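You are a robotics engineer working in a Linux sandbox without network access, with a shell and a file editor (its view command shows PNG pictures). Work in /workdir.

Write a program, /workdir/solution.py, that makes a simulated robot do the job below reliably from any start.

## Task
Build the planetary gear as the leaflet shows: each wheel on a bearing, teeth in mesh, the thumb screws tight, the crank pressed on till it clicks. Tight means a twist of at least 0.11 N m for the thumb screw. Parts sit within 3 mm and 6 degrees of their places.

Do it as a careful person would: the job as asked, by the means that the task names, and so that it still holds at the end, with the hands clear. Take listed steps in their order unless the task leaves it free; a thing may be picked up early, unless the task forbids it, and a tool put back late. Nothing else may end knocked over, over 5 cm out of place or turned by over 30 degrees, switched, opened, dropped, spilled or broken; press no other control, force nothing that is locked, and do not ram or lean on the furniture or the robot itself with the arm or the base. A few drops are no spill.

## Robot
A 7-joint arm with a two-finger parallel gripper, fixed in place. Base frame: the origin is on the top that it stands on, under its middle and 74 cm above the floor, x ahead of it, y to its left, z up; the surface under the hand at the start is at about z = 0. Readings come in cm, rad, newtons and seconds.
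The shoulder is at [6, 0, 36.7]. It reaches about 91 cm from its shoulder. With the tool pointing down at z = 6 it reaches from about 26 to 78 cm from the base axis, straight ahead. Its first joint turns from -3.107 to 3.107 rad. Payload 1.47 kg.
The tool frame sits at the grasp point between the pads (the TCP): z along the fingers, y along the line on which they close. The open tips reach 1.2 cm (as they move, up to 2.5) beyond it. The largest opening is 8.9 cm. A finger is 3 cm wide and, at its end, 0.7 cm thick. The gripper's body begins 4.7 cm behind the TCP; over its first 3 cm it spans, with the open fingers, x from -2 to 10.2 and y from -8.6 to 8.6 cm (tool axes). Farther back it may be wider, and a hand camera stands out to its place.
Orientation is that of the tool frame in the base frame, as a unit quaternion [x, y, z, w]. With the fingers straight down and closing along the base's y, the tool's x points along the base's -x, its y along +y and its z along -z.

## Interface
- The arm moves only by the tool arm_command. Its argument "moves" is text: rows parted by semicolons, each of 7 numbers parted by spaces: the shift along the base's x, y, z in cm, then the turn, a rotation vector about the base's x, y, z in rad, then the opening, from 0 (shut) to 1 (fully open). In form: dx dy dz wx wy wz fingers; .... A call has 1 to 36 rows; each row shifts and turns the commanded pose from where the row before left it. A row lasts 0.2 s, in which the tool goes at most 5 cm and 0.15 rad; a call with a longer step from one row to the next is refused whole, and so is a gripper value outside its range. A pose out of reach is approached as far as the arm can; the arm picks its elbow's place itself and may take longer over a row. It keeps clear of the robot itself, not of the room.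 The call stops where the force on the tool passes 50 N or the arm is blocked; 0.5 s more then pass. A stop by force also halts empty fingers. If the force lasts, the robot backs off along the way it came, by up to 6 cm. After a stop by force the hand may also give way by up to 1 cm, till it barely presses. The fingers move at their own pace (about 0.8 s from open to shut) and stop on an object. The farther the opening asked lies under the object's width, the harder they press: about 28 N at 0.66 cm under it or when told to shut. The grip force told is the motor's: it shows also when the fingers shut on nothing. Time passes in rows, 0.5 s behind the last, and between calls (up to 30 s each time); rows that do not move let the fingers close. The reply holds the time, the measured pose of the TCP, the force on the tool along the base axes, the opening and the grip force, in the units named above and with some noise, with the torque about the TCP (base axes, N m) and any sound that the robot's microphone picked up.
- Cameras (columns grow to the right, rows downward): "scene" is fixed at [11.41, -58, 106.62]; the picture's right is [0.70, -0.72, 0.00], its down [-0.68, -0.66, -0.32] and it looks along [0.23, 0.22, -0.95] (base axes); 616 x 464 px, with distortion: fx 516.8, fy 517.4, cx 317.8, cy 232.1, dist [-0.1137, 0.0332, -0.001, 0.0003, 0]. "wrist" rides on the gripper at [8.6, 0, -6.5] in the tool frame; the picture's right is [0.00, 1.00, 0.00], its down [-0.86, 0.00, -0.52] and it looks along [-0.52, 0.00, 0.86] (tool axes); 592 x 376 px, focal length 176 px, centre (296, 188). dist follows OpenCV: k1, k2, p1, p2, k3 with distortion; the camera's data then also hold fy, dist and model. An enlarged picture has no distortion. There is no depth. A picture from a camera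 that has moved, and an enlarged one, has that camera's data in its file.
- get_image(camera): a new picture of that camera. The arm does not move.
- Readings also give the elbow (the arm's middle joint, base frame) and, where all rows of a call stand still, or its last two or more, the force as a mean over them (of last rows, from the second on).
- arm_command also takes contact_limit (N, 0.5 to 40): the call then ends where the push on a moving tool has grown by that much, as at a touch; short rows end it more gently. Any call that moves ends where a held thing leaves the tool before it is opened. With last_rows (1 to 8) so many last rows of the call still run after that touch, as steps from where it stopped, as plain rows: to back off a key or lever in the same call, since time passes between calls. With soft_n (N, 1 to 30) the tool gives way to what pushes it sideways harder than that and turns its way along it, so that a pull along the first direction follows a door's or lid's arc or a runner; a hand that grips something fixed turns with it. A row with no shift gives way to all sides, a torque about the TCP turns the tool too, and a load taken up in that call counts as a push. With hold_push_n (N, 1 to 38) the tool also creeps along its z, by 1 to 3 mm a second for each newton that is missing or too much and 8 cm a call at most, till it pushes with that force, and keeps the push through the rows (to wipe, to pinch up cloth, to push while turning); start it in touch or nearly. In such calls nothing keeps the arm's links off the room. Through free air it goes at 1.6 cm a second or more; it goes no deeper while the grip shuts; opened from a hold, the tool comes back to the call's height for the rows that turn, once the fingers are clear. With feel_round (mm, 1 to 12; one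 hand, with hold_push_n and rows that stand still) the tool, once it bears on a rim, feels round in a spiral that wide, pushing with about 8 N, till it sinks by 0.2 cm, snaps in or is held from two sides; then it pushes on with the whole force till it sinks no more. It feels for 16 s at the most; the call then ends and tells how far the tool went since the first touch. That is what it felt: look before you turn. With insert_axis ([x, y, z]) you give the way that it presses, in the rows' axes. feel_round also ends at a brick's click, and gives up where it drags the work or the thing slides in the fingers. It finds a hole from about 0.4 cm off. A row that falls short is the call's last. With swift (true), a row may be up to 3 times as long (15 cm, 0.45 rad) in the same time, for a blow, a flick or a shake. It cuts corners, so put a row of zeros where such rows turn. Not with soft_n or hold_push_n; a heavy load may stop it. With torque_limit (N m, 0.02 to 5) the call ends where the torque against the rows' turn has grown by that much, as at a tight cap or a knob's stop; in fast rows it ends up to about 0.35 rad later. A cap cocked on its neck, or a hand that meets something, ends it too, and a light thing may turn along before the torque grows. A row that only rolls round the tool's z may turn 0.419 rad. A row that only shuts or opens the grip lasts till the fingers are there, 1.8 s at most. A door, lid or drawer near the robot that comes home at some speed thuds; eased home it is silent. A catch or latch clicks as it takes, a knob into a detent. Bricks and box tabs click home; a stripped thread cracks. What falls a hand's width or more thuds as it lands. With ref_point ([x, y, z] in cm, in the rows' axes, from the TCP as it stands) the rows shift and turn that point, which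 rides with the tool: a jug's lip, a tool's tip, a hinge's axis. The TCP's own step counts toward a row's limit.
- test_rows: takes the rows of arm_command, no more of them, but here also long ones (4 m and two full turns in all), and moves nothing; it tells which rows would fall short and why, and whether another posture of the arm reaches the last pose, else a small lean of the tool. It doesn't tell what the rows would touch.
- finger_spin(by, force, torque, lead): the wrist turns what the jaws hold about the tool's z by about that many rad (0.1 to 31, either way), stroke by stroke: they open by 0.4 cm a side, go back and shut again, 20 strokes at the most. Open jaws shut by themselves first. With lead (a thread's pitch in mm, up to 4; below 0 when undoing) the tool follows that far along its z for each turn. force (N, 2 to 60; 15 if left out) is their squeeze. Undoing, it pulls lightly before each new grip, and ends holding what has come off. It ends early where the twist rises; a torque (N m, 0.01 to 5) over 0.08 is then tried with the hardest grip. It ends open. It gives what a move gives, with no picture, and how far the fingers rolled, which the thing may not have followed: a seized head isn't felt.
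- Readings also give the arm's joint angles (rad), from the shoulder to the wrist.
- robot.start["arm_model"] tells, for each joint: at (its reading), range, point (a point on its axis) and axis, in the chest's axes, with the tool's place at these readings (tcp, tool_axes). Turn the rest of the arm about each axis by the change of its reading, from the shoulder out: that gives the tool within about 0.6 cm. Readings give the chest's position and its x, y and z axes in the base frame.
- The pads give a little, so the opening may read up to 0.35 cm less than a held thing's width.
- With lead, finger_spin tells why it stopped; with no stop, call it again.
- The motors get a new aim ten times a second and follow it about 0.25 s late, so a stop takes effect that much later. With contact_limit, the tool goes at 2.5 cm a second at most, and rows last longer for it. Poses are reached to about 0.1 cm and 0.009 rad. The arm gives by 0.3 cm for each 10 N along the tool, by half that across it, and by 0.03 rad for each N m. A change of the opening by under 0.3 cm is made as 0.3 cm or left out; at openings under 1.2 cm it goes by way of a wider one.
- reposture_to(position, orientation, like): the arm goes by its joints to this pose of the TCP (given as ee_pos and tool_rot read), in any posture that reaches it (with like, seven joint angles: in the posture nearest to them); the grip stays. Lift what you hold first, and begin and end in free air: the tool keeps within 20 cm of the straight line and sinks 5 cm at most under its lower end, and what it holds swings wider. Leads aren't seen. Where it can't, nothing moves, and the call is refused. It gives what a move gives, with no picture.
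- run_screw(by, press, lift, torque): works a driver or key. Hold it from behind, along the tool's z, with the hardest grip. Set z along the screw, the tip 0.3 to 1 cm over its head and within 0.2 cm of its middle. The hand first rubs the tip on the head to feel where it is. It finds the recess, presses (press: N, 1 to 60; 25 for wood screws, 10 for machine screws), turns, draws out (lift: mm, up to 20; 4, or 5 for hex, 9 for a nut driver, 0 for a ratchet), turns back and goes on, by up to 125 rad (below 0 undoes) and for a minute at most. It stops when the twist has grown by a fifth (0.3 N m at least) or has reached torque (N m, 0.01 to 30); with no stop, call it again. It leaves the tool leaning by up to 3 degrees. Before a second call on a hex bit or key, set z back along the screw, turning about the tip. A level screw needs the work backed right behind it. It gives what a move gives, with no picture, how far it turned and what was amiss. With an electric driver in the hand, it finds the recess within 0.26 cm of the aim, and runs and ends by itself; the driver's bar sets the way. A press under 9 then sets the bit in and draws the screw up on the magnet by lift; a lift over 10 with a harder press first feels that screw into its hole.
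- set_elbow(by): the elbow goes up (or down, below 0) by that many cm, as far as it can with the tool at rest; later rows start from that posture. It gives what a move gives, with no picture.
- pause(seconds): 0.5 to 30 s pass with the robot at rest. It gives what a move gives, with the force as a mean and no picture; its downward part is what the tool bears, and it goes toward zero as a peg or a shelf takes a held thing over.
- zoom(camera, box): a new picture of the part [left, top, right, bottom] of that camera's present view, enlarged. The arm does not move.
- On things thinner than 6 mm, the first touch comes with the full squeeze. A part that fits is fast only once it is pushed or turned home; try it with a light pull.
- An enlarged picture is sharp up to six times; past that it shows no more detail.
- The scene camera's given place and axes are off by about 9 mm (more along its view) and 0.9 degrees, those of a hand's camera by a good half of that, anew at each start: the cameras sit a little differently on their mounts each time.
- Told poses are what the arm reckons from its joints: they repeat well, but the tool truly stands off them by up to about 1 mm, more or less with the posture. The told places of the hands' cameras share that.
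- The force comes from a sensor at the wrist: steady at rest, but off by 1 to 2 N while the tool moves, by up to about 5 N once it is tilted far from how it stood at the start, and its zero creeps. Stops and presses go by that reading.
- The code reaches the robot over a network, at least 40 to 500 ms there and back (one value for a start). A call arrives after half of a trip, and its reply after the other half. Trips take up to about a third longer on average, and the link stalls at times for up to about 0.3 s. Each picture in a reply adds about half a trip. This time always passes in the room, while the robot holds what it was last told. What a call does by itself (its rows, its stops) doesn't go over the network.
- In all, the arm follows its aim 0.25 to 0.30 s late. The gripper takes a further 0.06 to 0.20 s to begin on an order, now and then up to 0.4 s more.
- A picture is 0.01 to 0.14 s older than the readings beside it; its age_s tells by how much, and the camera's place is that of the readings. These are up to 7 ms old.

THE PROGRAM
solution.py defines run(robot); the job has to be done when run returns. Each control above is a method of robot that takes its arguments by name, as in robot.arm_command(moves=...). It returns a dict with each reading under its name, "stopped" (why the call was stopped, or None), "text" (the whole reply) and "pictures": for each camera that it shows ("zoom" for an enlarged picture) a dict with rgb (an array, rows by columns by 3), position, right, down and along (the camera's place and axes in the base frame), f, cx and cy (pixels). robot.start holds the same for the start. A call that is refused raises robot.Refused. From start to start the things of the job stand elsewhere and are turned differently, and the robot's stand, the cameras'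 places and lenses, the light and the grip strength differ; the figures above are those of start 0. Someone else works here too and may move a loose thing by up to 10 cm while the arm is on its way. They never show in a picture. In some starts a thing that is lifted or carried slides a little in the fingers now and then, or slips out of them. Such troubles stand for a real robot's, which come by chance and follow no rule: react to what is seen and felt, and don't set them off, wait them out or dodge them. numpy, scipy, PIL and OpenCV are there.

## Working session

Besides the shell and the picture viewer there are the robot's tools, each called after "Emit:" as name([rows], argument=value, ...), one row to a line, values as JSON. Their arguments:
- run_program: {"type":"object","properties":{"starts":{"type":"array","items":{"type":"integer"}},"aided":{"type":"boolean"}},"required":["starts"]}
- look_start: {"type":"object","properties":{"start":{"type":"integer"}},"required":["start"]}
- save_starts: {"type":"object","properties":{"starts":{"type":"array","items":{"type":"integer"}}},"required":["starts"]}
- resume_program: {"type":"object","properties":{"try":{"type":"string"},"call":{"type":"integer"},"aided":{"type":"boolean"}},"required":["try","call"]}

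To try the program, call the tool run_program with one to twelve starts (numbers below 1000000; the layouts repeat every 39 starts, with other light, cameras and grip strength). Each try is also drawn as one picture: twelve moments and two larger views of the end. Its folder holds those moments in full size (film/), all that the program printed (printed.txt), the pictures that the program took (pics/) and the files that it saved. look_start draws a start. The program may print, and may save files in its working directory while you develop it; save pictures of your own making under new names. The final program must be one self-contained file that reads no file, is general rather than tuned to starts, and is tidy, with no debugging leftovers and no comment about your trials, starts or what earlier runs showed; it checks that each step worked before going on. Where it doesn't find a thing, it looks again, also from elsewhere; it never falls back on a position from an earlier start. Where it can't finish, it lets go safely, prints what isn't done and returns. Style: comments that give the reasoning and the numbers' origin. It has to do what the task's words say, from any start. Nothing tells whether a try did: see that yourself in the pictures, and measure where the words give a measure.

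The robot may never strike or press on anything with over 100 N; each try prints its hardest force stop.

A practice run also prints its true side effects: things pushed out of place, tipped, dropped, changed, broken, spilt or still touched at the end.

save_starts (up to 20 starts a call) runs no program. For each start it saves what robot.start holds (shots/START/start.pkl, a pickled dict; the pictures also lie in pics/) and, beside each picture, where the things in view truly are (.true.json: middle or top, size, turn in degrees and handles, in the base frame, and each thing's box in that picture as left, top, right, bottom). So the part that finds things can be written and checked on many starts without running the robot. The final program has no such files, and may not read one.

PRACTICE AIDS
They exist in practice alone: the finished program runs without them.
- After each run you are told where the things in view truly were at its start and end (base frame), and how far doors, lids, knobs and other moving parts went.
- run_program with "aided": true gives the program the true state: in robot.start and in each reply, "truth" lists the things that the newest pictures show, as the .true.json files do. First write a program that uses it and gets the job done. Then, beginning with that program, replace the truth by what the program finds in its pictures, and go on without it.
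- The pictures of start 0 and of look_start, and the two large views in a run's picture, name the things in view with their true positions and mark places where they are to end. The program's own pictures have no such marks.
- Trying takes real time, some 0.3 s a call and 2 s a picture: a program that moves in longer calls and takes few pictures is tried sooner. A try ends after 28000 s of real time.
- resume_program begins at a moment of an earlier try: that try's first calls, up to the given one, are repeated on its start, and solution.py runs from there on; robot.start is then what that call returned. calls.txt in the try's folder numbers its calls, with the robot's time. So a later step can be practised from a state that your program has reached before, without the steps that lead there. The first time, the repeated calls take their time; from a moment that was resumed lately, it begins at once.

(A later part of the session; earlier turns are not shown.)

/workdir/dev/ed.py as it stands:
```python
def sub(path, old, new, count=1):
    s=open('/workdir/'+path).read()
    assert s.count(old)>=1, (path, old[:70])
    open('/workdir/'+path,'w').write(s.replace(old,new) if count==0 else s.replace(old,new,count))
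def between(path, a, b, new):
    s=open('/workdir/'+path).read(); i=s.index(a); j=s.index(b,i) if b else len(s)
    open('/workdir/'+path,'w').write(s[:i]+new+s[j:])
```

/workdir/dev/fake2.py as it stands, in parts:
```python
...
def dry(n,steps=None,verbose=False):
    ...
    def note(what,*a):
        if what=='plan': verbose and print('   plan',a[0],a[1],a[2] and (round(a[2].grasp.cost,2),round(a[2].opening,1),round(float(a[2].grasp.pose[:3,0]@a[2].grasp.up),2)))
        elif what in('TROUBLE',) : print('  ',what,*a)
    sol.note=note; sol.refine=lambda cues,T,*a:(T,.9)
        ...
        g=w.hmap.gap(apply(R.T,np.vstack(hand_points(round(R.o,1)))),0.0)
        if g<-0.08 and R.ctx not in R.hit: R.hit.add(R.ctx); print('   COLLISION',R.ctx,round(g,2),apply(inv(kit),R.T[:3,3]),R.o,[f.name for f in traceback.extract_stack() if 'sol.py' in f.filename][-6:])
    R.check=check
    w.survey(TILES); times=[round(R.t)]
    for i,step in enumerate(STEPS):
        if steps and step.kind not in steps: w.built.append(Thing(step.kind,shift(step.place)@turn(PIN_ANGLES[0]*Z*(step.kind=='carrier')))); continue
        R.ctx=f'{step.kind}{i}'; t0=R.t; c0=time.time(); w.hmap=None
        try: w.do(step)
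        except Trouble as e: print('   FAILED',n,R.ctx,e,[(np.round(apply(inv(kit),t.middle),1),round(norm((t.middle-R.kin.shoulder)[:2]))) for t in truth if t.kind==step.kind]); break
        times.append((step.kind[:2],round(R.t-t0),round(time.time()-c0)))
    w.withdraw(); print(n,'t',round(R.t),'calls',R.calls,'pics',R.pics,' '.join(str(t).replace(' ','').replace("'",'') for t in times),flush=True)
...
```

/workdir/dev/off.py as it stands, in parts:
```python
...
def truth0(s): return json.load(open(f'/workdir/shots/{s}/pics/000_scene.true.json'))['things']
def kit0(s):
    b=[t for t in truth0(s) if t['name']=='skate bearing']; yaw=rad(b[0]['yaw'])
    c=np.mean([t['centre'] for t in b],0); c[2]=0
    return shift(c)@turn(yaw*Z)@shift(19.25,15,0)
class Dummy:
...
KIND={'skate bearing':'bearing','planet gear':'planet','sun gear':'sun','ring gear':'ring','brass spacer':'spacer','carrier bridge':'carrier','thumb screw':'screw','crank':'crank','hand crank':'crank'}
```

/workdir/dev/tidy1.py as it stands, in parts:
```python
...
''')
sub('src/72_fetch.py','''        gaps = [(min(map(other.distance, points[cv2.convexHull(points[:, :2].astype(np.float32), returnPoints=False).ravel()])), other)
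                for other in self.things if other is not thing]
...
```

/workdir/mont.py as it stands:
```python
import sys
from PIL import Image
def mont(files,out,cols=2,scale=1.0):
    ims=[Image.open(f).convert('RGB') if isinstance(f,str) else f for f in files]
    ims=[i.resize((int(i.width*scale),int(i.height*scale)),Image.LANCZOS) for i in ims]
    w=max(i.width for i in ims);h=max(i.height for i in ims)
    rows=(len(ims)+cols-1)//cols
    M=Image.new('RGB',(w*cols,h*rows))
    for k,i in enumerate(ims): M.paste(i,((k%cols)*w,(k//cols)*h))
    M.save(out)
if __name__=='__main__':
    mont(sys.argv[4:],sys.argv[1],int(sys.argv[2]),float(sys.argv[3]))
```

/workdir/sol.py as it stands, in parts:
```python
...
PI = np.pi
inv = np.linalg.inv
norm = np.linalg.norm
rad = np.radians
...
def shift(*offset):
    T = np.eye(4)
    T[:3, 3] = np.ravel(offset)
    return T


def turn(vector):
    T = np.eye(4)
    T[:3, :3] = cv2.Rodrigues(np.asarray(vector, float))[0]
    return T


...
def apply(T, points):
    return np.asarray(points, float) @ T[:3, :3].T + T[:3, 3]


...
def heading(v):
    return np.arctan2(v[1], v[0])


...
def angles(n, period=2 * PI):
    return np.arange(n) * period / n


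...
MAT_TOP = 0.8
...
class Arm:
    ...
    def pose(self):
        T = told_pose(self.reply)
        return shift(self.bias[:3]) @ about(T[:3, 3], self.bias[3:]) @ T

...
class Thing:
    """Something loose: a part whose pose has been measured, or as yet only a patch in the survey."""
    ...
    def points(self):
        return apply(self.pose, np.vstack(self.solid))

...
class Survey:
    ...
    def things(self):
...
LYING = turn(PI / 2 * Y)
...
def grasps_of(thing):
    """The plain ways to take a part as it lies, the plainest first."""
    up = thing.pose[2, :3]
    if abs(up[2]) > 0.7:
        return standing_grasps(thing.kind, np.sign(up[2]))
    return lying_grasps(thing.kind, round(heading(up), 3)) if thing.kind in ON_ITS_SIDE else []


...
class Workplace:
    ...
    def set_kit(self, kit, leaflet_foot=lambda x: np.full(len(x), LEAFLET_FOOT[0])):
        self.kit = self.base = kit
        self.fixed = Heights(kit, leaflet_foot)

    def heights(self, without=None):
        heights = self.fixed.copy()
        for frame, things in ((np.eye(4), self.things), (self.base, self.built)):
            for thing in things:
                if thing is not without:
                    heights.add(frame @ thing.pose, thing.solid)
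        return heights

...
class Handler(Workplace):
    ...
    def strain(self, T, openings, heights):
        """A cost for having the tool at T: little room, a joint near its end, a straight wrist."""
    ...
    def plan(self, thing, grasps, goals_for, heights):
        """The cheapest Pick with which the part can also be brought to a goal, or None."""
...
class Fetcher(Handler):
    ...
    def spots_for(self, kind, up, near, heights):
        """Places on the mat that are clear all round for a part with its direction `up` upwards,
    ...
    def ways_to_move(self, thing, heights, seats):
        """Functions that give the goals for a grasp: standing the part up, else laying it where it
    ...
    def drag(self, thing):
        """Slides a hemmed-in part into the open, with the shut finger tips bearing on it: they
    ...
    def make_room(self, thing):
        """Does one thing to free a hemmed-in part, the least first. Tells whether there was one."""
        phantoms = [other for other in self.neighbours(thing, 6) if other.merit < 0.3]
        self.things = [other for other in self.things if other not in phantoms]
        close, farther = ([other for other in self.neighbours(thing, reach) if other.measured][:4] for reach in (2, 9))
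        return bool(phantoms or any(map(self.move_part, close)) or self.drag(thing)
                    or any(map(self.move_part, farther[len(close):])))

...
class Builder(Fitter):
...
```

```bash
cd /workdir && cat > dev/t_x.py <<'E'
import sys; sys.path.insert(0,'/workdir/dev')
from off import *
for s in range(32):
    try: k=kit0(s)
    except Exception as e: print(s,'-',e); continue
    T=truth0(s); near=[(t['name'],np.round(t['centre'][:2],1).tolist(), round(float(norm(np.array(t['centre'][:2])-[6,0])),1)) for t in T if 'centre' in t and norm(np.array(t['centre'][:2])-[6,0])<24]
    print(s,k[:2,3].round(1),round(np.degrees(heading(k[:3,0]))),near)
E
python3 dev/t_x.py; ls runs | tail -15; cat runs/026_start22/printed.txt | head -40
```

```text
0 [ 39.8 -28.8] -45 [('skate bearing', [9.8, -19.9], 20.3), ('planet gear', [2.0, -21.3], 21.7)]
1 [ 39.8 -28.8] -45 [('skate bearing', [9.8, -19.9], 20.3), ('planet gear', [3.0, -21.4], 21.6)]
2 [ 32.8 -35.9] -45 [('planet gear', [8.1, -22.6], 22.7)]
3 [48.5 -7.2] 0 [('planet gear', [21.7, -15.2], 21.9), ('ring gear', [29.0, -3.2], 23.2)]
4 [ 32.8 -35.9] -45 []
5 [ 32.7 -35.9] -45 []
6 [48.5 -2.2] 0 [('skate bearing', [21.0, -17.2], 22.8), ('ring gear', [29.0, 1.8], 23.1)]
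7 [48.5 -2.2] 0 [('skate bearing', [21.0, -17.2], 22.8), ('planet gear', [21.7, -10.2], 18.7), ('ring gear', [29.0, 1.8], 23.1)]
8 [43.5 -2.2] 0 [('skate bearing', [16.0, -17.2], 19.9), ('skate bearing', [21.5, -17.2], 23.2), ('planet gear', [26.5, -10.9], 23.2), ('ring gear', [24.0, 1.8], 18.1)]
9 [48.5 -7.2] 0 [('planet gear', [21.7, -15.2], 21.9), ('ring gear', [29.0, -3.2], 23.2)]
10 [48.5 -7.2] 0 [('planet gear', [21.7, -15.2], 21.9), ('ring gear', [29.0, -3.2], 23.2)]
11 [43.5 -2.2] 0 [('skate bearing', [16.0, -17.2], 19.9), ('skate bearing', [21.5, -17.2], 23.2), ('planet gear', [23.9, -10.2], 20.6), ('ring gear', [24.0, 1.8], 18.1)]
12 [12.2 48.5] 90 []
13 [ 32.8 -35.9] -45 [('planet gear', [8.1, -22.6], 22.7)]
14 [48.5 -7.2] 0 [('ring gear', [29.0, -3.2], 23.2)]
15 [ 32.7 -35.9] -45 []
16 [48.5  2.8] 0 [('skate bearing', [21.0, -12.2], 19.3), ('skate bearing', [26.5, -12.2], 23.9), ('planet gear', [21.7, -5.2], 16.5), ('ring gear', [29.0, 6.8], 24.0)]
17 [ 32.7 -35.9] -45 []
18 [ 32.7 -35.9] -45 []
19 [ 39.8 -28.8] -45 [('skate bearing', [9.8, -19.9], 20.3)]
20 [ 32.7 -35.9] -45 []
21 [ 39.8 -28.8] -45 [('skate bearing', [9.8, -19.9], 20.3), ('planet gear', [15.2, -15.5], 18.0)]
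22 [43.5 -2.2] 0 [('skate bearing', [16.0, -17.2], 19.9), ('skate bearing', [21.5, -17.2], 23.2), ('planet gear', [16.7, -10.2], 14.8), ('ring gear', [24.0, 1.8], 18.1)]
23 [48.5  7.8] 0 [('skate bearing', [21.0, -7.2], 16.6), ('skate bearing', [26.5, -7.2], 21.7), ('planet gear', [21.7, -0.2], 15.7), ('planet gear', [28.9, -0.2], 22.9)]
24 [ 32.7 -35.9] -45 [('planet gear', [8.1, -22.6], 22.7)]
25 [ 39.8 -28.8] -45 [('skate bearing', [9.8, -19.9], 20.3), ('planet gear', [15.2, -15.5], 18.0)]
26 [ 32.8 -35.9] -45 []
27 [48.5 -7.2] 0 [('ring gear', [29.0, -3.2], 23.2)]
28 [ 32.7 -35.9] -45 [('planet gear', [8.1, -22.6], 22.7)]
29 [ 32.7 -35.9] -45 []
30 [ 32.7 -35.9] -45 [('planet gear', [8.1, -22.6], 22.7)]
31 [ 39.8 -28.8] -45 [('skate bearing', [9.8, -19.9], 20.3), ('planet gear', [15.2, -15.5], 18.0), ('planet gear', [3.7, -23.2], 23.3)]
024_start48
025_start15
025_start2
026_start20
026_start21
026_start22
026_start23
026_start24
026_start25
026_start26
026_start27
026_start28
026_start29
026_start30
026_start31
planet: the way was cut short: stopped in row 1: the held thing left the tool; the commanded pose is now the measured one
planet: the ring is no longer where it was
planet: the ring is no longer where it was
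planet: the planet could not be stood up
planet: a move was stopped: stopped in row 3: the held thing left the tool; the commanded pose is now the measured one
planet: the way was cut short: stopped in row 1: the held thing left the tool; the commanded pose is now the measured one
planet: the way was cut short: stopped in row 5: the held thing left the tool; the commanded pose is now the measured one
planet: the planet could not be stood up
Stopped because the planet could not be fitted. Not fitted: planet, sun, ring, spacer, spacer, spacer, carrier, screw, screw, screw, crank.
```

```bash
cd /workdir && sed -n 1,110p src/30_arm.py
```

```text
# ---------------------------------------------------------------- the hand and the arm

FULL_OPENING = 8.88
PAD_HALF, PAD_CORNER = 1.5, 0.1
# The hand camera as it is meant to sit: place in the tool frame; right, down and along.
CAMERA = shift(8.63, 0, -6.44) @ turn(-0.5439 * Y) @ turn(PI / 2 * Z)


def tip_reach(opening):
    """How far the finger tips lie beyond the TCP: they swing on links of 6.3 cm."""
    return 2.5 - 6.3 + np.sqrt(6.3 ** 2 - (opening / 2 - 0.6) ** 2)


def box_points(x, y, z, spacing):
    axes = [np.linspace(a, b, int(abs(b - a) / spacing) + 2) for a, b in (x, y, z)]
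    grid = np.stack(np.meshgrid(*axes, indexing="ij"), -1)
    shell = np.ones(grid.shape[:3], bool)
    shell[1:-1, 1:-1, 1:-1] = False
    return grid[shell]


@functools.lru_cache(maxsize=None)
def finger_pieces(opening):
    """Points on the pad, its backing and its link, for both fingers, in the tool frame."""
    y, tip = opening / 2, tip_reach(opening)
    pad = box_points((-PAD_HALF, PAD_HALF), (y, y + 0.75), (tip - 3.9, tip), 0.4)
    centre = np.c_[np.sign(pad[:, 0]) * (PAD_HALF - PAD_CORNER), pad[:, 1],
                   np.full(len(pad), tip - PAD_CORNER)]
    corner = (abs(pad[:, 0]) > PAD_HALF - PAD_CORNER) & (pad[:, 2] > tip - PAD_CORNER)
    out = (pad - centre)[corner]
    pad[corner] = centre[corner] + out * np.minimum(1, PAD_CORNER / norm(out, axis=1))[:, None]
    backing = box_points((-0.95, 0.95), (y + 0.75, y + 1.4), (tip - 4.9, tip - 1.05), 0.5)
    elbow = [np.interp(opening, (0, 4.4, FULL_OPENING), v) for v in ((5, 7, 8.4), (-3.7, -4.9, -6.9))]
    link = np.vstack([np.linspace((x, y + 1.5, tip - 4.1), (x, *elbow), 10) for x in (-0.8, 0, 0.8)])
    return [piece * [1, side, 1] for side in (1, -1) for piece in (pad, backing, link)]


@functools.lru_cache(maxsize=None)
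def hand_points(opening):
    """Points on the fingers, and on the rest of the hand, in the tool frame."""
    body = np.vstack([box_points((-2.3, 2.3), (-5.1, 5.1), (-8, -4.6), 1.5),
                      box_points((-3.8, 3.8), (-5.1, 5.1), (-25, -9), 2.5),
                      box_points((6.7, 10.3), (-1.6, 1.6), (-9.2, -5.2), 1.5),
                      box_points((-5.9, -3.5), (-2.2, 2.2), (-12, -7.7), 1.5)])
    return np.vstack(finger_pieces(opening)), body


class Kinematics:
    """The arm's joints, from robot.start["arm_model"]."""

    def __init__(self, start):
        model = start["arm_model"]
        self.at = np.array(model["at"])
        self.range = np.array(model["range"])
        self.points = np.array(model["point"]) + start["chest position"]
        self.axes = np.array([unit(np.array(a, float)) for a in model["axis"]])
        self.tool = told_pose(start)
        self.shoulder = self.points[0]
        self.hand_length = abs((self.tool[:3, 3] - self.points[5]) @ self.tool[:3, 2])

    def forward(self, q):
        """The tool's pose, and a point and the axis of each joint."""
        R, t = np.eye(3), np.zeros(3)
        points, axes = np.empty((7, 3)), np.empty((7, 3))
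        for i in range(7):
            points[i], axes[i] = R @ self.points[i] + t, R @ self.axes[i]
            R = R @ cv2.Rodrigues(self.axes[i] * (q[i] - self.at[i]))[0]
            t = points[i] - R @ self.points[i]
        T = shift(t)
        T[:3, :3] = R
        return T @ self.tool, points, axes

    def inverse(self, T):
        """Joint angles with the elbow straight up and some room to every limit, or None."""
        wrist = T[:3, 3] - self.hand_length * T[:3, 2] - self.shoulder
        if norm(wrist) > 72.5:   # upper arm, forearm and wrist offset in line
            return None
        q = np.array([heading(wrist), 0.6, 0, 1.8, 0, 0.8, 0])
        D = inv(self.forward(q)[0]) @ T
        q[6] = np.arctan2(D[1, 0] - D[0, 1], D[0, 0] + D[1, 1])
        free = [0, 1, 3, 4, 5, 6]
        for tolerance in np.geomspace(0.02, 0.5, 40):   # with the wrist straight it converges slowly
            now, points, axes = self.forward(q)
            spin = cv2.Rodrigues(T[:3, :3] @ now[:3, :3].T)[0].ravel()
            error = np.r_[T[:3, 3] - now[:3, 3], 25 * spin]
            if norm(error) < tolerance:
                q[[4, 6]] = wrap(q[[4, 6]])
                spare = np.minimum(q - self.range[:, 0], self.range[:, 1] - q).min()
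                # Under 0.5 rad at the elbow the arm is all but stretched and cannot correct.
                return q if spare > 0.06 and q[3] > 0.5 else None
            J = np.r_[np.cross(axes, now[:3, 3] - points).T, 25 * axes.T][:, free]
            step = J.T @ np.linalg.solve(J @ J.T + np.eye(6), error)
            q[free] += step * min(1, 0.4 / abs(step).max())
        return None

    def link_points(self, q):
        """Points under the forearm and the wrist; the wrist's motor stands out by 8 cm."""
        _, p, _ = self.forward(q)
        spine = np.vstack([np.linspace(p[3], p[4], 8), np.linspace(p[5], p[6], 4)])
        around = np.vstack([polar(8, angles(16), -3.5), polar(5.3, angles(12), -6.5), polar(2.6, angles(6), -8)])
        return (spine[:, None] + around).reshape(-1, 3)


def told_pose(reply):
    T = shift(reply["ee_pos"])
    T[:3, :3] = Rotation.from_quat(reply["tool_rot"]).as_matrix()
    return T


LET_SLIP = "left the tool"   # in the robot's words for a stop
```

```bash
cd /workdir && ls runs | grep -E "start(8|11|47|50)$"; for d in $(ls -d runs/*_start{8,11,47,50} 2>/dev/null); do echo == $d; grep -iE "ring" $d/printed.txt | cut -c1-170 | head -14; done
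```

```text
006_start8
017_start8
020_start11
020_start47
021_start11
021_start8
022_start47
== runs/006_start8
bearings [-19.207 -15.117   1.878] 77.76460075378418
== runs/017_start8
0 184; 1 303; 2 384; 3 481; 4 537; 5 598; 6 654; 7 713; 8 766; 9 844; 10 890; 11 932; 12 972; 13 1170; screw: the screw has shifted in the fingers past measuring
== runs/020_start11
0 174; 1 269; 2 392; 3 505; 4 562; 5 621; 6 713; 7 761; ring: the fingers cannot get at the ring
ring: the fingers cannot get at the ring
ring: the fingers cannot get at the ring
ring: the fingers cannot get at the ring
ring: the fingers cannot get at the ring
ring: the fingers cannot get at the ring
ring: the fingers cannot get at the ring
ring: the fingers cannot get at the ring
END Trouble('the ring could not be fitted') 
== runs/020_start47
== runs/021_start11
[0 bearing fell to [-11.  -15.2   1.8]] bearing: test drop
0 ok 258; bearing: the bearing did not find its seat
1 ok 537; 2 ok 604; [3 bearing fell to [ -2.4 -10.2   1.2]] bearing: test drop
7 ok 1318; [8 ring fell to [-11.5  -1.1   3.3]] ring: test drop
ring: the ring has not stayed in its place
ring: the ring has not stayed in its place
ring: the ring has not stayed in its place
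ring: the ring has not stayed in its place
== runs/021_start8
0 ok 230; [1 bearing fell to [-3.9  9.7  1.3]] bearing: test drop
1 ok 402; [2 bearing fell to [-2.8  1.3  3.2]] bearing: test drop
== runs/022_start47
```

```bash
cd /workdir && timeout 280 python3 dev/fake2.py "[(22,43.5,-2.2,0)]" bearing,planet,sun,ring v 2>&1 | tail -12
```

```text
   plan ring direct None
   move ring [-19.5   4.    0.8] axis [0. 0. 1.] reach 18 rel heading 3.04
   plan ring grasp standing None
   plan ring awkwa standing None
   plan ring direct None
   move ring [-19.5   4.    0.8] axis [0. 0. 1.] reach 18 rel heading 3.04
   plan ring grasp standing None
   plan ring awkwa standing None
ring: the ring could not be stood up
   TROUBLE the ring could not be stood up
   FAILED 22 ring8 stop [(array([-19.5,   4. ,   1.6]), 18)]
22 t 800 calls 414 pics 104 37 (be,88,3) (be,87,3) (be,50,1) (be,47,1) (pl,110,10) (pl,64,7) (pl,94,3) (su,53,1)
```

```bash
cd /workdir && cat > dev/t_ring.py <<'E'
import sys; sys.path.insert(0,'/workdir/dev')
from t_near import *
import sol
for n in (8,11,22):
    w=Builder(Dummy(n)); kit=kit0(n)@shift(0,0,-.03); w.set_kit(kit)
    for t in truth0(n):
        if 'centre' in t and t['name'] in('ring gear','carrier bridge','hand crank','crank','brass spacer','thumb screw'):
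            print('  ',t['name'],apply(inv(kit),t['centre']).round(1),t.get('yaw'))
    w.things=[Thing('ring',kit@shift(-19.5,4,MAT_TOP))]; th=w.things[0]
    H=w.heights(th)
    G=grasps_of(th); ok=[g for g in G if w.strain(th.pose@g.pose,(g.width+.6,g.width),H)<np.inf]
    print(n,len(G),len(ok),[(round(g.cost,2),(th.pose@g.pose)[:3,3].round(1).tolist()) for g in ok[:4]])
    print('spots',[apply(inv(kit),s).round(1).tolist() for s in w.spots_for('ring',Z,th.middle,H)])
    seats=[w.base@shift(0,0,3)@turn(a*Z) for a in angles(36)]
    ways=w.ways_to_move(th,H,seats); print('stands',len(ways[0](None)))
    print(w.plan(th,G,ways[0],H) is not None)
E
timeout 250 python3 dev/t_ring.py
```

```text
   brass spacer [26.1 10.   1.9] -56.0
   brass spacer [ 14.5 -10.7   1.9] -147.0
   brass spacer [21.6 -3.3  1.9] 92.0
   ring gear [-19.5   4.    1.6] 0.0
   carrier bridge [28.7 -8.1  1.2] 98.0
   thumb screw [ 3.9 12.   1.7] -73.0
   thumb screw [ 20.3 -20.1   1. ] -165.0
   thumb screw [ 13.7 -15.2   1.7] -177.0
8 576 42 [(1.45, [29.7, 2.8, 4.5]), (np.float64(1.45), [29.8, 1.8, 4.5]), (1.45, [29.8, 1.8, 4.5]), (np.float64(1.45), [29.7, 2.8, 4.5])]
spots [[17.0, 4.0, 0.8], [23.0, 2.0, 0.8], [-19.0, -4.0, 0.8], [-15.0, 4.0, 0.8], [-21.0, 2.0, 0.8]]
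stands 36
True
   brass spacer [ 28.9 -15.3   1.9] -179.0
   brass spacer [ 9.  11.1  1.9] 110.0
   brass spacer [ -0.1 -19.1   1.9] -156.0
   ring gear [-19.5   4.    1.6] 0.0
   carrier bridge [-3.4 13.8  1. ] -75.0
   thumb screw [26.  -9.7  1.7] -108.0
   thumb screw [17.3  4.   1.7] 116.0
   thumb screw [ 20.8 -20.8   0.9] 28.0
11 576 42 [(1.45, [29.7, 2.8, 4.5]), (np.float64(1.45), [29.8, 1.8, 4.5]), (1.45, [29.8, 1.8, 4.5]), (np.float64(1.45), [29.7, 2.8, 4.5])]
spots [[17.0, 4.0, 0.8], [23.0, 2.0, 0.8], [-19.0, -4.0, 0.8], [-15.0, 4.0, 0.8], [-21.0, 2.0, 0.8]]
stands 36
True
   brass spacer [ 15.9 -11.    1.9] 12.0
   brass spacer [32.4  0.1  0.6] -93.0
   brass spacer [30.  -5.1  1.9] 128.0
   ring gear [-19.5   4.    1.6] 0.0
   carrier bridge [18.5  4.4  1.2] 0.0
   thumb screw [25.8  1.3  1.7] -56.0
   thumb screw [21.4 10.8  1.7] -176.0
   thumb screw [15.  -2.3  1.7] -63.0
22 576 42 [(1.45, [29.7, 2.8, 4.5]), (np.float64(1.45), [29.8, 1.8, 4.5]), (1.45, [29.8, 1.8, 4.5]), (np.float64(1.45), [29.7, 2.8, 4.5])]
spots [[17.0, 4.0, 0.8], [23.0, 2.0, 0.8], [-19.0, -4.0, 0.8], [-15.0, 4.0, 0.8], [-21.0, 2.0, 0.8]]
stands 36
True
```

```bash
cd /workdir && cat > dev/t_ring.py <<'E'
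import sys; sys.path.insert(0,'/workdir/dev')
from t_near import *
import sol
def real_world(n):
    w=Builder(Dummy(n)); kit=kit0(n)@shift(0,0,-.03); w.set_kit(kit)
    w.things=[Thing('ring',kit@shift(-19.5,4,MAT_TOP))]
    for t in truth0(n):
        k=KIND.get(t['name'])
        if k in('carrier','crank','spacer','screw'):
            c=np.array(t['centre']); R=turn(rad(t['yaw'])*Z)@(LYING if k=='screw' else turn(PI/2*X) if k=='crank' else np.eye(4))
            th=Thing(k,R); th=Thing(k,shift(c-(th.points.min(0)+th.points.max(0))/2)@R); th.measured=True; w.things.append(th)
    return w,kit
if __name__=='__main__':
  for n in (8,11,22):
    w,kit=real_world(n); th=w.things[0]; H=w.heights(th); G=grasps_of(th)
    print(n,[(t.kind,apply(inv(kit),t.middle)[:2].round().tolist()) for t in w.things[1:]])
    print('spots',[apply(inv(kit),s).round(1).tolist() for s in w.spots_for('ring',Z,th.middle,H)])
    seats=[w.base@shift(0,0,3)@turn(a*Z) for a in angles(36)]
    ways=w.ways_to_move(th,H,seats); print('stands',[apply(inv(kit),T[:3,3]).round(1).tolist() for T in ways[0](None)[::12]])
    p=w.plan(th,G,ways[0],H); print(p and p.grasp.cost)
E
timeout 250 python3 dev/t_ring.py; ls runs/021_start11 runs/021_start8; cat runs/021_start11/printed.txt | cut -c1-200
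```

```text
8 [('spacer', [26.0, 10.0]), ('spacer', [14.0, -11.0]), ('spacer', [22.0, -3.0]), ('carrier', [29.0, -8.0]), ('screw', [4.0, 12.0]), ('screw', [20.0, -20.0]), ('screw', [14.0, -15.0])]
spots [[17.0, 4.0, 0.8], [-19.0, -4.0, 0.8], [-15.0, 4.0, 0.8], [-21.0, 2.0, 0.8]]
stands [[17.0, 4.0, 0.8], [-15.0, 4.0, 0.8]]
1.6500000000000001
11 [('spacer', [29.0, -15.0]), ('spacer', [9.0, 11.0]), ('spacer', [-0.0, -19.0]), ('carrier', [-3.0, 14.0]), ('screw', [26.0, -10.0]), ('screw', [17.0, 4.0]), ('screw', [21.0, -21.0])]
spots [[-19.0, -4.0, 0.8], [-15.0, 4.0, 0.8], [-21.0, 2.0, 0.8]]
stands [[-15.0, 4.0, 0.8]]
1.6500000000000001
22 [('spacer', [16.0, -11.0]), ('spacer', [32.0, 0.0]), ('spacer', [30.0, -5.0]), ('carrier', [18.0, 4.0]), ('screw', [26.0, 1.0]), ('screw', [21.0, 11.0]), ('screw', [15.0, -2.0])]
spots [[-19.0, -4.0, 0.8], [-15.0, 4.0, 0.8], [-21.0, 2.0, 0.8]]
stands [[-15.0, 4.0, 0.8]]
1.6500000000000001
runs/021_start11:
calls.txt
cp_0.pkl
cp_1.pkl
cp_10.pkl
cp_11.pkl
cp_12.pkl
cp_13.pkl
cp_2.pkl
cp_3.pkl
cp_4.pkl
cp_5.pkl
cp_6.pkl
cp_7.pkl
cp_8.pkl
cp_9.pkl
drop0.jpg
drop0.pkl
drop10.jpg
drop10.pkl
drop13.jpg
drop13.pkl
drop3.jpg
drop3.pkl
drop5.jpg
drop5.pkl
drop8.jpg
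drop8.pkl
ex1009.jpg
ex1009.pkl
ex103.jpg
ex103.pkl
ex1049.jpg
ex1049.pkl
ex1053.jpg
ex1053.pkl
ex1057.jpg
ex1057.pkl
ex1104.jpg
ex1104.pkl
ex1153.jpg
ex1153.pkl
ex1191.jpg
ex1191.pkl
ex1227.jpg
ex1227.pkl
ex1239.jpg
ex1239.pkl
ex1268.jpg
ex1268.pkl
ex1296.jpg
ex1296.pkl
ex1300.jpg
ex1300.pkl
ex1320.jpg
ex1320.pkl
ex1351.jpg
ex1351.pkl
ex1371.jpg
ex1371.pkl
ex153.jpg
ex153.pkl
ex157.jpg
ex157.pkl
ex161.jpg
ex161.pkl
ex247.jpg
ex247.pkl
ex270.jpg
ex270.pkl
ex320.jpg
ex320.pkl
ex371.jpg
ex371.pkl
ex395.jpg
ex395.pkl
ex426.jpg
ex426.pkl
ex475.jpg
ex475.pkl
ex516.jpg
ex516.pkl
ex548.jpg
ex548.pkl
ex562.jpg
ex562.pkl
ex585.jpg
ex585.pkl
ex59.jpg
ex59.pkl
ex63.jpg
ex63.pkl
ex656.jpg
ex656.pkl
ex660.jpg
ex660.pkl
ex666.jpg
ex666.pkl
ex67.jpg
ex67.pkl
ex688.jpg
ex688.pkl
ex727.jpg
ex727.pkl
ex770.jpg
ex770.pkl
ex789.jpg
ex789.pkl
ex824.jpg
ex824.pkl
ex845.jpg
ex845.pkl
ex892.jpg
ex892.pkl
ex896.jpg
ex896.pkl
ex952.jpg
ex952.pkl
film
film.png
fit1013.jpg
fit1013.pkl
fit1019.jpg
fit1019.pkl
fit1043.jpg
fit1043.pkl
fit1060.jpg
fit1060.pkl
fit1066.jpg
fit1066.pkl
fit109.jpg
fit109.pkl
fit1095.jpg
fit1095.pkl
fit1107.jpg
fit1107.pkl
fit1114.jpg
fit1114.pkl
fit115.jpg
fit115.pkl
fit1156.jpg
fit1156.pkl
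fit1194.jpg
fit1194.pkl
fit1201.jpg
fit1201.pkl
fit1242.jpg
fit1242.pkl
fit1248.jpg
fit1248.pkl
fit1273.jpg
fit1273.pkl
fit1281.jpg
fit1281.pkl
fit1291.jpg
fit1291.pkl
fit1303.jpg
fit1303.pkl
fit1311.jpg
fit1311.pkl
fit1327.jpg
fit1327.pkl
fit1354.jpg
fit1354.pkl
fit1361.jpg
fit1361.pkl
fit1378.jpg
fit1378.pkl
fit1387.jpg
fit1387.pkl
fit1396.jpg
fit1396.pkl
fit167.jpg
fit167.pkl
fit173.jpg
fit173.pkl
fit234.jpg
fit234.pkl
fit253.jpg
fit253.pkl
fit260.jpg
fit260.pkl
fit274.jpg
fit274.pkl
fit280.jpg
fit280.pkl
fit324.jpg
fit324.pkl
fit330.jpg
fit330.pkl
fit377.jpg
fit377.pkl
fit384.jpg
fit384.pkl
fit399.jpg
fit399.pkl
fit430.jpg
fit430.pkl
fit436.jpg
fit436.pkl
fit479.jpg
fit479.pkl
fit485.jpg
fit485.pkl
fit522.jpg
fit522.pkl
fit568.jpg
fit568.pkl
fit576.jpg
fit576.pkl
fit589.jpg
fit589.pkl
fit595.jpg
fit595.pkl
fit71.jpg
fit71.pkl
fit730.jpg
fit730.pkl
fit737.jpg
fit737.pkl
fit773.jpg
fit773.pkl
fit780.jpg
fit780.pkl
fit792.jpg
fit792.pkl
fit828.jpg
fit828.pkl
fit836.jpg
fit836.pkl
fit849.jpg
fit849.pkl
fit857.jpg
fit857.pkl
fit876.jpg
fit876.pkl
fit900.jpg
fit900.pkl
fit906.jpg
fit906.pkl
fit935.jpg
fit935.pkl
fit956.jpg
fit956.pkl
fit962.jpg
fit962.pkl
fit992.jpg
fit992.pkl
loc1020.jpg
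loc1020.pkl
loc1067.jpg
loc1067.pkl
loc1115.jpg
loc1115.pkl
loc116.jpg
loc116.pkl
loc1202.jpg
loc1202.pkl
loc1249.jpg
loc1249.pkl
loc1282.jpg
loc1282.pkl
loc134.jpg
loc134.pkl
loc1388.jpg
loc1388.pkl
loc174.jpg
loc174.pkl
loc281.jpg
loc281.pkl
loc296.jpg
loc296.pkl
loc331.jpg
loc331.pkl
loc349.jpg
loc349.pkl
loc437.jpg
loc437.pkl
loc453.jpg
loc453.pkl
loc486.jpg
loc486.pkl
loc501.jpg
loc501.pkl
loc596.jpg
loc596.pkl
loc612.jpg
loc612.pkl
loc738.jpg
loc738.pkl
loc754.jpg
loc754.pkl
loc858.jpg
loc858.pkl
loc907.jpg
loc907.pkl
loc963.jpg
loc963.pkl
log.txt
pics
printed.txt
solution.py
teeth1005.pkl
teeth1005.png
teeth723.pkl
teeth723.png
teeth764.pkl
teeth764.png
teeth820.pkl
teeth820.png
teeth888.pkl
teeth888.png
teeth948.pkl
teeth948.png

runs/021_start8:
calls.txt
cp_0.pkl
cp_1.pkl
cp_10.pkl
cp_11.pkl
cp_12.pkl
cp_13.pkl
cp_14.pkl
cp_2.pkl
cp_3.pkl
cp_4.pkl
cp_5.pkl
cp_6.pkl
cp_7.pkl
cp_8.pkl
cp_9.pkl
drop1.jpg
drop1.pkl
drop14.jpg
drop14.pkl
drop2.jpg
drop2.pkl
drop6.jpg
drop6.pkl
drop7.jpg
drop7.pkl
drop9.jpg
drop9.pkl
ex1020.jpg
ex1020.pkl
ex1047.jpg
ex1047.pkl
ex1067.jpg
ex1067.pkl
ex1100.jpg
ex1100.pkl
ex1121.jpg
ex1121.pkl
ex131.jpg
ex131.pkl
ex160.jpg
ex160.pkl
ex183.jpg
ex183.pkl
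ex231.jpg
ex231.pkl
ex262.jpg
ex262.pkl
ex266.jpg
ex266.pkl
ex270.jpg
ex270.pkl
ex274.jpg
ex274.pkl
ex278.jpg
ex278.pkl
ex283.jpg
ex283.pkl
ex287.jpg
ex287.pkl
ex339.jpg
ex339.pkl
ex362.jpg
ex362.pkl
ex413.jpg
ex413.pkl
ex450.jpg
ex450.pkl
ex471.jpg
ex471.pkl
ex512.jpg
ex512.pkl
ex543.jpg
ex543.pkl
ex585.jpg
ex585.pkl
ex589.jpg
ex589.pkl
ex595.jpg
ex595.pkl
ex61.jpg
ex61.pkl
ex616.jpg
ex616.pkl
ex653.jpg
ex653.pkl
ex684.jpg
ex684.pkl
ex705.jpg
ex705.pkl
ex732.jpg
ex732.pkl
ex772.jpg
ex772.pkl
ex794.jpg
ex794.pkl
ex82.jpg
ex82.pkl
ex821.jpg
ex821.pkl
ex825.jpg
ex825.pkl
ex859.jpg
ex859.pkl
ex863.jpg
ex863.pkl
ex887.jpg
ex887.pkl
ex891.jpg
ex891.pkl
ex920.jpg
ex920.pkl
ex924.jpg
ex924.pkl
ex928.jpg
ex928.pkl
ex941.jpg
ex941.pkl
ex945.jpg
ex945.pkl
ex949.jpg
ex949.pkl
ex963.jpg
ex963.pkl
ex977.jpg
ex977.pkl
ex991.jpg
ex991.pkl
ex996.jpg
ex996.pkl
film
film.png
fit1006.jpg
fit1006.pkl
fit1015.jpg
fit1015.pkl
fit1024.jpg
fit1024.pkl
fit1032.jpg
fit1032.pkl
fit1050.jpg
fit1050.pkl
fit1058.jpg
fit1058.pkl
fit1071.jpg
fit1071.pkl
fit1103.jpg
fit1103.pkl
fit1112.jpg
fit1112.pkl
fit1125.jpg
fit1125.pkl
fit1131.jpg
fit1131.pkl
fit1213.jpg
fit1213.pkl
fit137.jpg
fit137.pkl
fit166.jpg
fit166.pkl
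fit173.jpg
fit173.pkl
fit187.jpg
fit187.pkl
fit194.jpg
fit194.pkl
fit235.jpg
fit235.pkl
fit292.jpg
fit292.pkl
fit298.jpg
fit298.pkl
fit343.jpg
fit343.pkl
fit352.jpg
fit352.pkl
fit366.jpg
fit366.pkl
fit372.jpg
fit372.pkl
fit417.jpg
fit417.pkl
fit425.jpg
fit425.pkl
fit455.jpg
fit455.pkl
fit462.jpg
fit462.pkl
fit475.jpg
fit475.pkl
fit482.jpg
fit482.pkl
fit516.jpg
fit516.pkl
fit65.jpg
fit65.pkl
fit656.jpg
fit656.pkl
fit688.jpg
fit688.pkl
fit696.jpg
fit696.pkl
fit709.jpg
fit709.pkl
fit719.jpg
fit719.pkl
fit72.jpg
fit72.pkl
fit735.jpg
fit735.pkl
fit741.jpg
fit741.pkl
fit776.jpg
fit776.pkl
fit783.jpg
fit783.pkl
fit798.jpg
fit798.pkl
fit804.jpg
fit804.pkl
fit815.jpg
fit815.pkl
fit829.jpg
fit829.pkl
fit86.jpg
fit86.pkl
fit866.jpg
fit866.pkl
fit873.jpg
fit873.pkl
fit894.jpg
fit894.pkl
fit901.jpg
fit901.pkl
fit92.jpg
fit92.pkl
fit999.jpg
fit999.pkl
loc1007.jpg
loc1007.pkl
loc1033.jpg
loc1033.pkl
loc111.jpg
loc111.pkl
loc1132.jpg
loc1132.pkl
loc195.jpg
loc195.pkl
loc211.jpg
loc211.pkl
loc299.jpg
loc299.pkl
loc317.jpg
loc317.pkl
loc373.jpg
loc373.pkl
loc392.jpg
loc392.pkl
loc426.jpg
loc426.pkl
loc437.jpg
loc437.pkl
loc483.jpg
loc483.pkl
loc500.jpg
loc500.pkl
loc742.jpg
loc742.pkl
loc756.jpg
loc756.pkl
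loc805.jpg
loc805.pkl
loc874.jpg
loc874.pkl
loc902.jpg
loc902.pkl
loc93.jpg
loc93.pkl
log.txt
pics
printed.txt
solution.py
teeth649.pkl
teeth649.png
teeth680.pkl
teeth680.png
teeth766.pkl
teeth766.png
[0 bearing fell to [-11.  -15.2   1.8]] bearing: test drop
0 ok 258; bearing: the bearing did not find its seat
1 ok 537; 2 ok 604; [3 bearing fell to [ -2.4 -10.2   1.2]] bearing: test drop
3 ok 776; 4 ok 837; [5 planet fell to [-3.9  3.   3.6]] planet: test drop
5 ok 1013; 6 FAILED no planet is to be found 1252
7 ok 1318; [8 ring fell to [-11.5  -1.1   3.3]] ring: test drop
ring: the ring has not stayed in its place
ring: the ring has not stayed in its place
ring: the ring has not stayed in its place
ring: the ring has not stayed in its place
8 FAILED gave up 1764
spacer: the spacer stopped 1.0 cm above its place
9 ok 1921; [10 spacer fell to [  0.1 -10.2   1.9]] spacer: test drop
10 ok 2036; 11 ok 2098; 12 ok 2142; [13 screw fell to [-3.5  2.   4.7]] screw: test drop
END Timeout() 
```

```bash
cd /workdir && python3 - <<'E'
import sys; sys.path.insert(0,'dev')
from ed import *
s=open('dev/fake2.py').read()
s=s.replace("        elif what in('TROUBLE',)","        elif what=='drag': verbose and print('   drag',*a)\n        elif what in('TROUBLE',)")
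s=s.replace("print('   FAILED',n,R.ctx,e,[","print('   others',[(t.kind,apply(inv(kit),t.middle)[:2].round().tolist()) for t in truth]); print('   FAILED',n,R.ctx,e,[")
open('dev/fake2.py','w').write(s)
E
timeout 280 python3 dev/fake2.py "[(22,43.5,-2.2,0)]" bearing,planet,sun,ring v 2>&1 | tail -9; python3 - <<'E'
import sys; sys.path.insert(0,'/workdir/dev')
from off import *
for s in range(32):
    k=kit0(s); print(s,[(t['name'][:5],apply(inv(k),t['centre'])[:2].round().tolist()) for t in truth0(s) if 'centre' in t and t['name'] not in('skate bearing',) and apply(inv(k),t['centre'])[0]<-5 and abs(apply(inv(k),t['centre'])[1])<25 and t['name'] in KIND])
E
```

```text
   move ring [-19.5   4.    0.8] axis [0. 0. 1.] reach 18 rel heading 3.04
   plan ring grasp standing None
   plan ring awkwa standing None
   drag ring 10 38 16.014999999999997 [ 3.182 -3.182  0.   ]
ring: the ring could not be stood up
   TROUBLE the ring could not be stood up
   others [('ring', [-20.0, 4.0]), ('carrier', [23.0, 7.0]), ('crank', [11.0, -7.0]), ('spacer', [19.0, -2.0]), ('screw', [11.0, -21.0]), ('spacer', [1.0, -14.0]), ('screw', [13.0, 11.0]), ('spacer', [-10.0, -1.0]), ('screw', [-10.0, 6.0])]
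   FAILED 22 ring8 stop [(array([-19.5,   4. ,   1.6]), 18)]
22 t 800 calls 414 pics 104 37 (be,88,3) (be,87,3) (be,50,1) (be,47,1) (pl,110,11) (pl,64,8) (pl,94,4) (su,53,1)
0 [('plane', [-32.0, -21.0]), ('sun g', [-14.0, -22.0]), ('ring ', [-19.0, 4.0])]
1 [('plane', [-31.0, -21.0]), ('plane', [-15.0, -8.0]), ('sun g', [-5.0, -18.0]), ('ring ', [-19.0, 4.0])]
2 [('plane', [-27.0, -8.0]), ('plane', [-9.0, -22.0]), ('plane', [-16.0, -7.0]), ('sun g', [-31.0, -22.0]), ('ring ', [-20.0, 4.0])]
3 [('plane', [-27.0, -8.0]), ('plane', [-15.0, -22.0]), ('ring ', [-20.0, 4.0])]
4 [('plane', [-21.0, -10.0]), ('plane', [-12.0, -8.0]), ('ring ', [-20.0, 4.0])]
5 [('plane', [-22.0, -9.0]), ('brass', [-15.0, 1.0]), ('plane', [-20.0, -1.0]), ('ring ', [-17.0, 11.0]), ('thumb', [-16.0, -21.0])]
6 [('plane', [-17.0, -7.0]), ('plane', [-6.0, -14.0]), ('brass', [-12.0, -19.0]), ('ring ', [-20.0, 4.0])]
7 [('plane', [-27.0, -8.0]), ('plane', [-21.0, -9.0]), ('plane', [-32.0, -20.0]), ('ring ', [-20.0, 4.0])]
8 [('plane', [-17.0, -9.0]), ('sun g', [-14.0, -22.0]), ('ring ', [-20.0, 4.0])]
9 [('plane', [-27.0, -8.0]), ('brass', [-6.0, -20.0]), ('plane', [-17.0, -8.0]), ('ring ', [-20.0, 4.0])]
10 [('plane', [-27.0, -8.0]), ('plane', [-17.0, -7.0]), ('ring ', [-20.0, 4.0]), ('thumb', [-13.0, -18.0])]
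11 [('plane', [-18.0, -20.0]), ('plane', [-20.0, -8.0]), ('plane', [-12.0, -8.0]), ('ring ', [-20.0, 4.0])]
12 [('plane', [-32.0, -21.0]), ('ring ', [-20.0, 4.0]), ('thumb', [-13.0, -6.0])]
13 [('plane', [-27.0, -8.0]), ('plane', [-8.0, -21.0]), ('ring ', [-20.0, 4.0])]
14 [('plane', [-22.0, -8.0]), ('plane', [-10.0, -22.0]), ('sun g', [-14.0, -8.0]), ('ring ', [-20.0, 4.0])]
15 [('plane', [-16.0, -22.0]), ('plane', [-14.0, -7.0]), ('ring ', [-20.0, 4.0]), ('thumb', [-10.0, 11.0])]
16 [('plane', [-27.0, -8.0]), ('plane', [-10.0, -21.0]), ('ring ', [-20.0, 4.0])]
17 [('plane', [-14.0, -7.0]), ('plane', [-5.0, 14.0]), ('sun g', [-6.0, -15.0]), ('ring ', [-20.0, 4.0])]
18 [('plane', [-21.0, -7.0]), ('plane', [-6.0, 14.0]), ('ring ', [-20.0, 4.0])]
19 [('plane', [-21.0, -9.0]), ('plane', [-14.0, -21.0]), ('plane', [-13.0, -9.0]), ('ring ', [-19.0, 4.0])]
20 [('plane', [-22.0, -7.0]), ('plane', [-12.0, -8.0]), ('ring ', [-20.0, 4.0])]
21 [('plane', [-27.0, -8.0]), ('plane', [-12.0, -8.0]), ('ring ', [-19.0, 4.0])]
22 [('plane', [-27.0, -8.0]), ('plane', [-6.0, -21.0]), ('plane', [-5.0, 13.0]), ('ring ', [-20.0, 4.0])]
23 [('plane', [-27.0, -8.0]), ('plane', [-20.0, -8.0]), ('plane', [-12.0, -8.0]), ('ring ', [-17.0, 6.0])]
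24 [('plane', [-27.0, -8.0]), ('plane', [-20.0, -8.0]), ('plane', [-7.0, 14.0]), ('sun g', [-10.0, -22.0]), ('ring ', [-20.0, 4.0])]
25 [('plane', [-27.0, -8.0]), ('plane', [-15.0, -8.0]), ('plane', [-9.0, -20.0]), ('ring ', [-19.0, 4.0])]
26 [('plane', [-14.0, -8.0]), ('plane', [-25.0, -21.0]), ('brass', [-7.0, -11.0]), ('sun g', [-12.0, -22.0]), ('ring ', [-20.0, 4.0])]
27 [('plane', [-13.0, -8.0]), ('plane', [-20.0, -8.0]), ('plane', [-20.0, -20.0]), ('ring ', [-20.0, 4.0])]
28 [('plane', [-27.0, -8.0]), ('plane', [-12.0, -10.0]), ('sun g', [-33.0, -21.0]), ('ring ', [-20.0, 4.0])]
29 [('plane', [-7.0, 13.0]), ('plane', [-12.0, -8.0]), ('sun g', [-6.0, -17.0]), ('ring ', [-20.0, 4.0])]
30 [('plane', [-27.0, -8.0]), ('brass', [-8.0, -22.0]), ('plane', [-18.0, -20.0]), ('plane', [-20.0, -7.0]), ('ring ', [-20.0, 4.0])]
31 [('plane', [-27.0, -8.0]), ('plane', [-15.0, -21.0]), ('plane', [-29.0, -22.0]), ('sun g', [-13.0, -9.0]), ('ring ', [-19.0, 4.0]), ('thumb', [-9.0, -20.0])]
```

```bash
cd /workdir && python3 - <<'E'
s=open('src/72_fetch.py').read()
old="""        return bool(phantoms or any(map(self.move_part, close)) or self.drag(thing)
                    or any(map(self.move_part, farther[len(close):])))"""
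new="""        solid = thing.kind != "ring"   # whose middle gives the tips nothing to bear on
        return bool(phantoms or any(map(self.move_part, close)) or solid and self.drag(thing)
                    or any(map(self.move_part, farther[len(close):])))"""
assert old in s; open('src/72_fetch.py','w').write(s.replace(old,new))
E
cat src/*.py > sol.py; (timeout 280 python3 dev/fake2.py "[(22,43.5,-2.2,0)]" bearing,planet,sun,ring v 2>&1 | tail -12) ; cat dev/seq.py; python3 dev/seq.py 23 1150 1235 | cut -c1-150 | head -30
```

```text
   plan ring awkwa standing None
   plan ring direct None
   move ring [-19.5   4.    0.8] axis [0. 0. 1.] reach 18 rel heading 3.04
   plan ring grasp standing None
   plan ring awkwa standing None
   move spacer [-9.806 -1.278  0.8  ] axis [0. 0. 1.] reach 28 rel heading -3.02
   plan spacer grasp standing (np.float64(0.6), 2.5, -0.2)
   plan ring direct None
   move ring [-19.5   4.    0.8] axis [0. 0. 1.] reach 18 rel heading 3.04
   plan ring grasp standing (np.float64(1.65), 2.8, -0.52)
   plan ring direct (0.4, 2.8, 0.0)
22 t 784 calls 413 pics 108 37 (be,88,3) (be,87,3) (be,50,1) (be,47,1) (pl,110,11) (pl,64,7) (pl,94,4) (su,53,1) (ri,154,44)
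"""Lists the pictures of a clean run with the camera's place in the kit frame and the aim point."""
import sys,os; sys.path.insert(0,'/workdir/dev')
from off import *
def pics(s,run='026'):
    K=kit0(s%39); calls=[l.split() for l in open(f'/workdir/runs/{run}_start{s}/calls.txt')]; out=[]
    for f in glob.glob(f'/workdir/runs/{run}_start{s}/pics/*_zoom.json'):
        n=int(os.path.basename(f).split('_')[0]); d=json.load(open(f)); e=np.array(d['position'])
        ray=np.array(d['along'])+np.array(d['right'])*(296-d['cx'])/d['f']+np.array(d['down'])*(188-d['cy'])/d['f']
        aim=e+ray*(1.7-e[2])/ray[2]; out.append((n,apply(inv(K),e),apply(inv(K),aim),d['f']/176))
    return sorted(out,key=first)
if __name__=='__main__':
    for n,e,a,z in pics(int(sys.argv[1])):
        if int(sys.argv[2])<=n<=int(sys.argv[3]): print(f'{n}:z{e[2]:.0f}>({a[0]:.0f},{a[1]:.0f})',end=' ')
    print()
1150:z15>(36,-9) 1152:z16>(0,-21) 1154:z15>(0,-21) 1157:z16>(36,-9) 1159:z15>(36,-9) 1162:z16>(35,-8) 1168:z28>(22,-13) 1170:z28>(37,-13) 1172:z28>(37
```

```bash
cd /workdir && python3 dev/seq.py 23 1140 1240; python3 dev/seq.py 28 960 1025; sed -n 1160,1168p runs/026_start23/calls.txt | cut -c1-260; cat runs/026_start23/printed.txt | cut -c1-160; python3 - <<'E'
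import sys; sys.path.insert(0,'/workdir/dev')
from off import *
for s in (23,28):
    k=kit0(s); print(s,[(t['name'],apply(inv(k),t['centre']).round(1).tolist(),t.get('size')) for t in truth0(s) if 'centre' in t and apply(inv(k),t['centre'])[0]>28])
E
```

```text
1140:z15>(1,-21) 1142:z15>(0,-20) 1144:z33>(-10,-15) 1146:z28>(6,-13) 1148:z16>(36,-9) 1150:z15>(36,-9) 1152:z16>(0,-21) 1154:z15>(0,-21) 1157:z16>(36,-9) 1159:z15>(36,-9) 1162:z16>(35,-8) 1168:z28>(22,-13) 1170:z28>(37,-13) 1172:z28>(37,8) 1174:z28>(22,9) 1176:z16>(36,-8) 1178:z15>(36,-9) 1180:z16>(36,-9) 1182:z15>(36,-9) 1186:z8>(34,-10) 1192:z28>(22,-13) 1194:z28>(37,-13) 1196:z28>(37,8) 1198:z28>(21,8) 1200:z16>(36,-9) 1202:z15>(36,-9) 1204:z16>(36,-8) 1207:z15>(36,-9) 1211:z11>(35,-8) 1217:z28>(22,-14) 1219:z28>(37,-14) 1221:z28>(37,8) 1223:z28>(22,8) 1225:z16>(36,-8) 1227:z15>(36,-8) 1232:z13>(35,-9) 
965:z20>(-6,-6) 968:z16>(34,-5) 970:z15>(34,-4) 974:z12>(34,-5) 980:z28>(21,-13) 982:z28>(36,-12) 984:z28>(36,9) 987:z28>(21,9) 989:z16>(34,-5) 991:z16>(34,-5) 995:z12>(33,-4) 1001:z28>(21,-13) 1003:z28>(36,-13) 1005:z28>(36,8) 1007:z28>(21,8) 1009:z16>(34,-5) 1011:z16>(34,-4) 1016:z16>(34,-4) 1023:z18>(22,3) 
1160 1990.1 s arm_command
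1161 1991.6 s arm_command
1162 1991.8 s zoom
1163 1993.1 s arm_command
1164 1994.9 s arm_command
1165 1996.0 s arm_command
1166 1997.2 s arm_command
1167 1998.8 s arm_command
1168 2000.4 s arm_command
carrier: the way was cut short: stopped in row 4: the held thing left the tool; the commanded pose is now the measured one
screw: the fingers met something above the screw
screw: the fingers met something above the screw
screw: the fingers met something above the screw
crank: the crank has slipped out of the fingers
The planetary gear is built.
23 [('brass spacer', [32.2, 0.7, 1.1], [1.3, 1.3, 2.2]), ('brass spacer', [31.7, -20.8, 0.6], [1.3, 1.3, 2.2]), ('thumb screw', [35.1, -8.6, 0.9], [1.9, 1.9, 2.5])]
28 [('thumb screw', [28.7, -12.8, 1.7], [1.9, 1.9, 2.5]), ('thumb screw', [33.8, -5.4, 0.9], [1.9, 1.9, 2.5])]
```

```bash
cd /workdir && python3 mont.py v/a.png 4 0.7 runs/026_start23/pics/{1157,1159,1162,1186,1211,1232}_zoom.png runs/026_start28/pics/{0968,0974,0995,1016}_zoom.png 2>&1 | tail -1 || true; ls runs/026_start28/pics | grep -E "^0?(968|974)"; ls v/a.png
```

```text
FileNotFoundError: [Errno 2] No such file or directory: 'runs/026_start28/pics/0968_zoom.png'
968_zoom.json
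968_zoom.png
974_zoom.json
974_zoom.png
v/a.png
```

```bash
cd /workdir && python3 mont.py v/a.png 4 0.7 runs/026_start23/pics/{1157,1159,1162,1186,1211,1232}_zoom.png runs/026_start28/pics/{968,974,995,1016}_zoom.png
```

```text
(no output)
```

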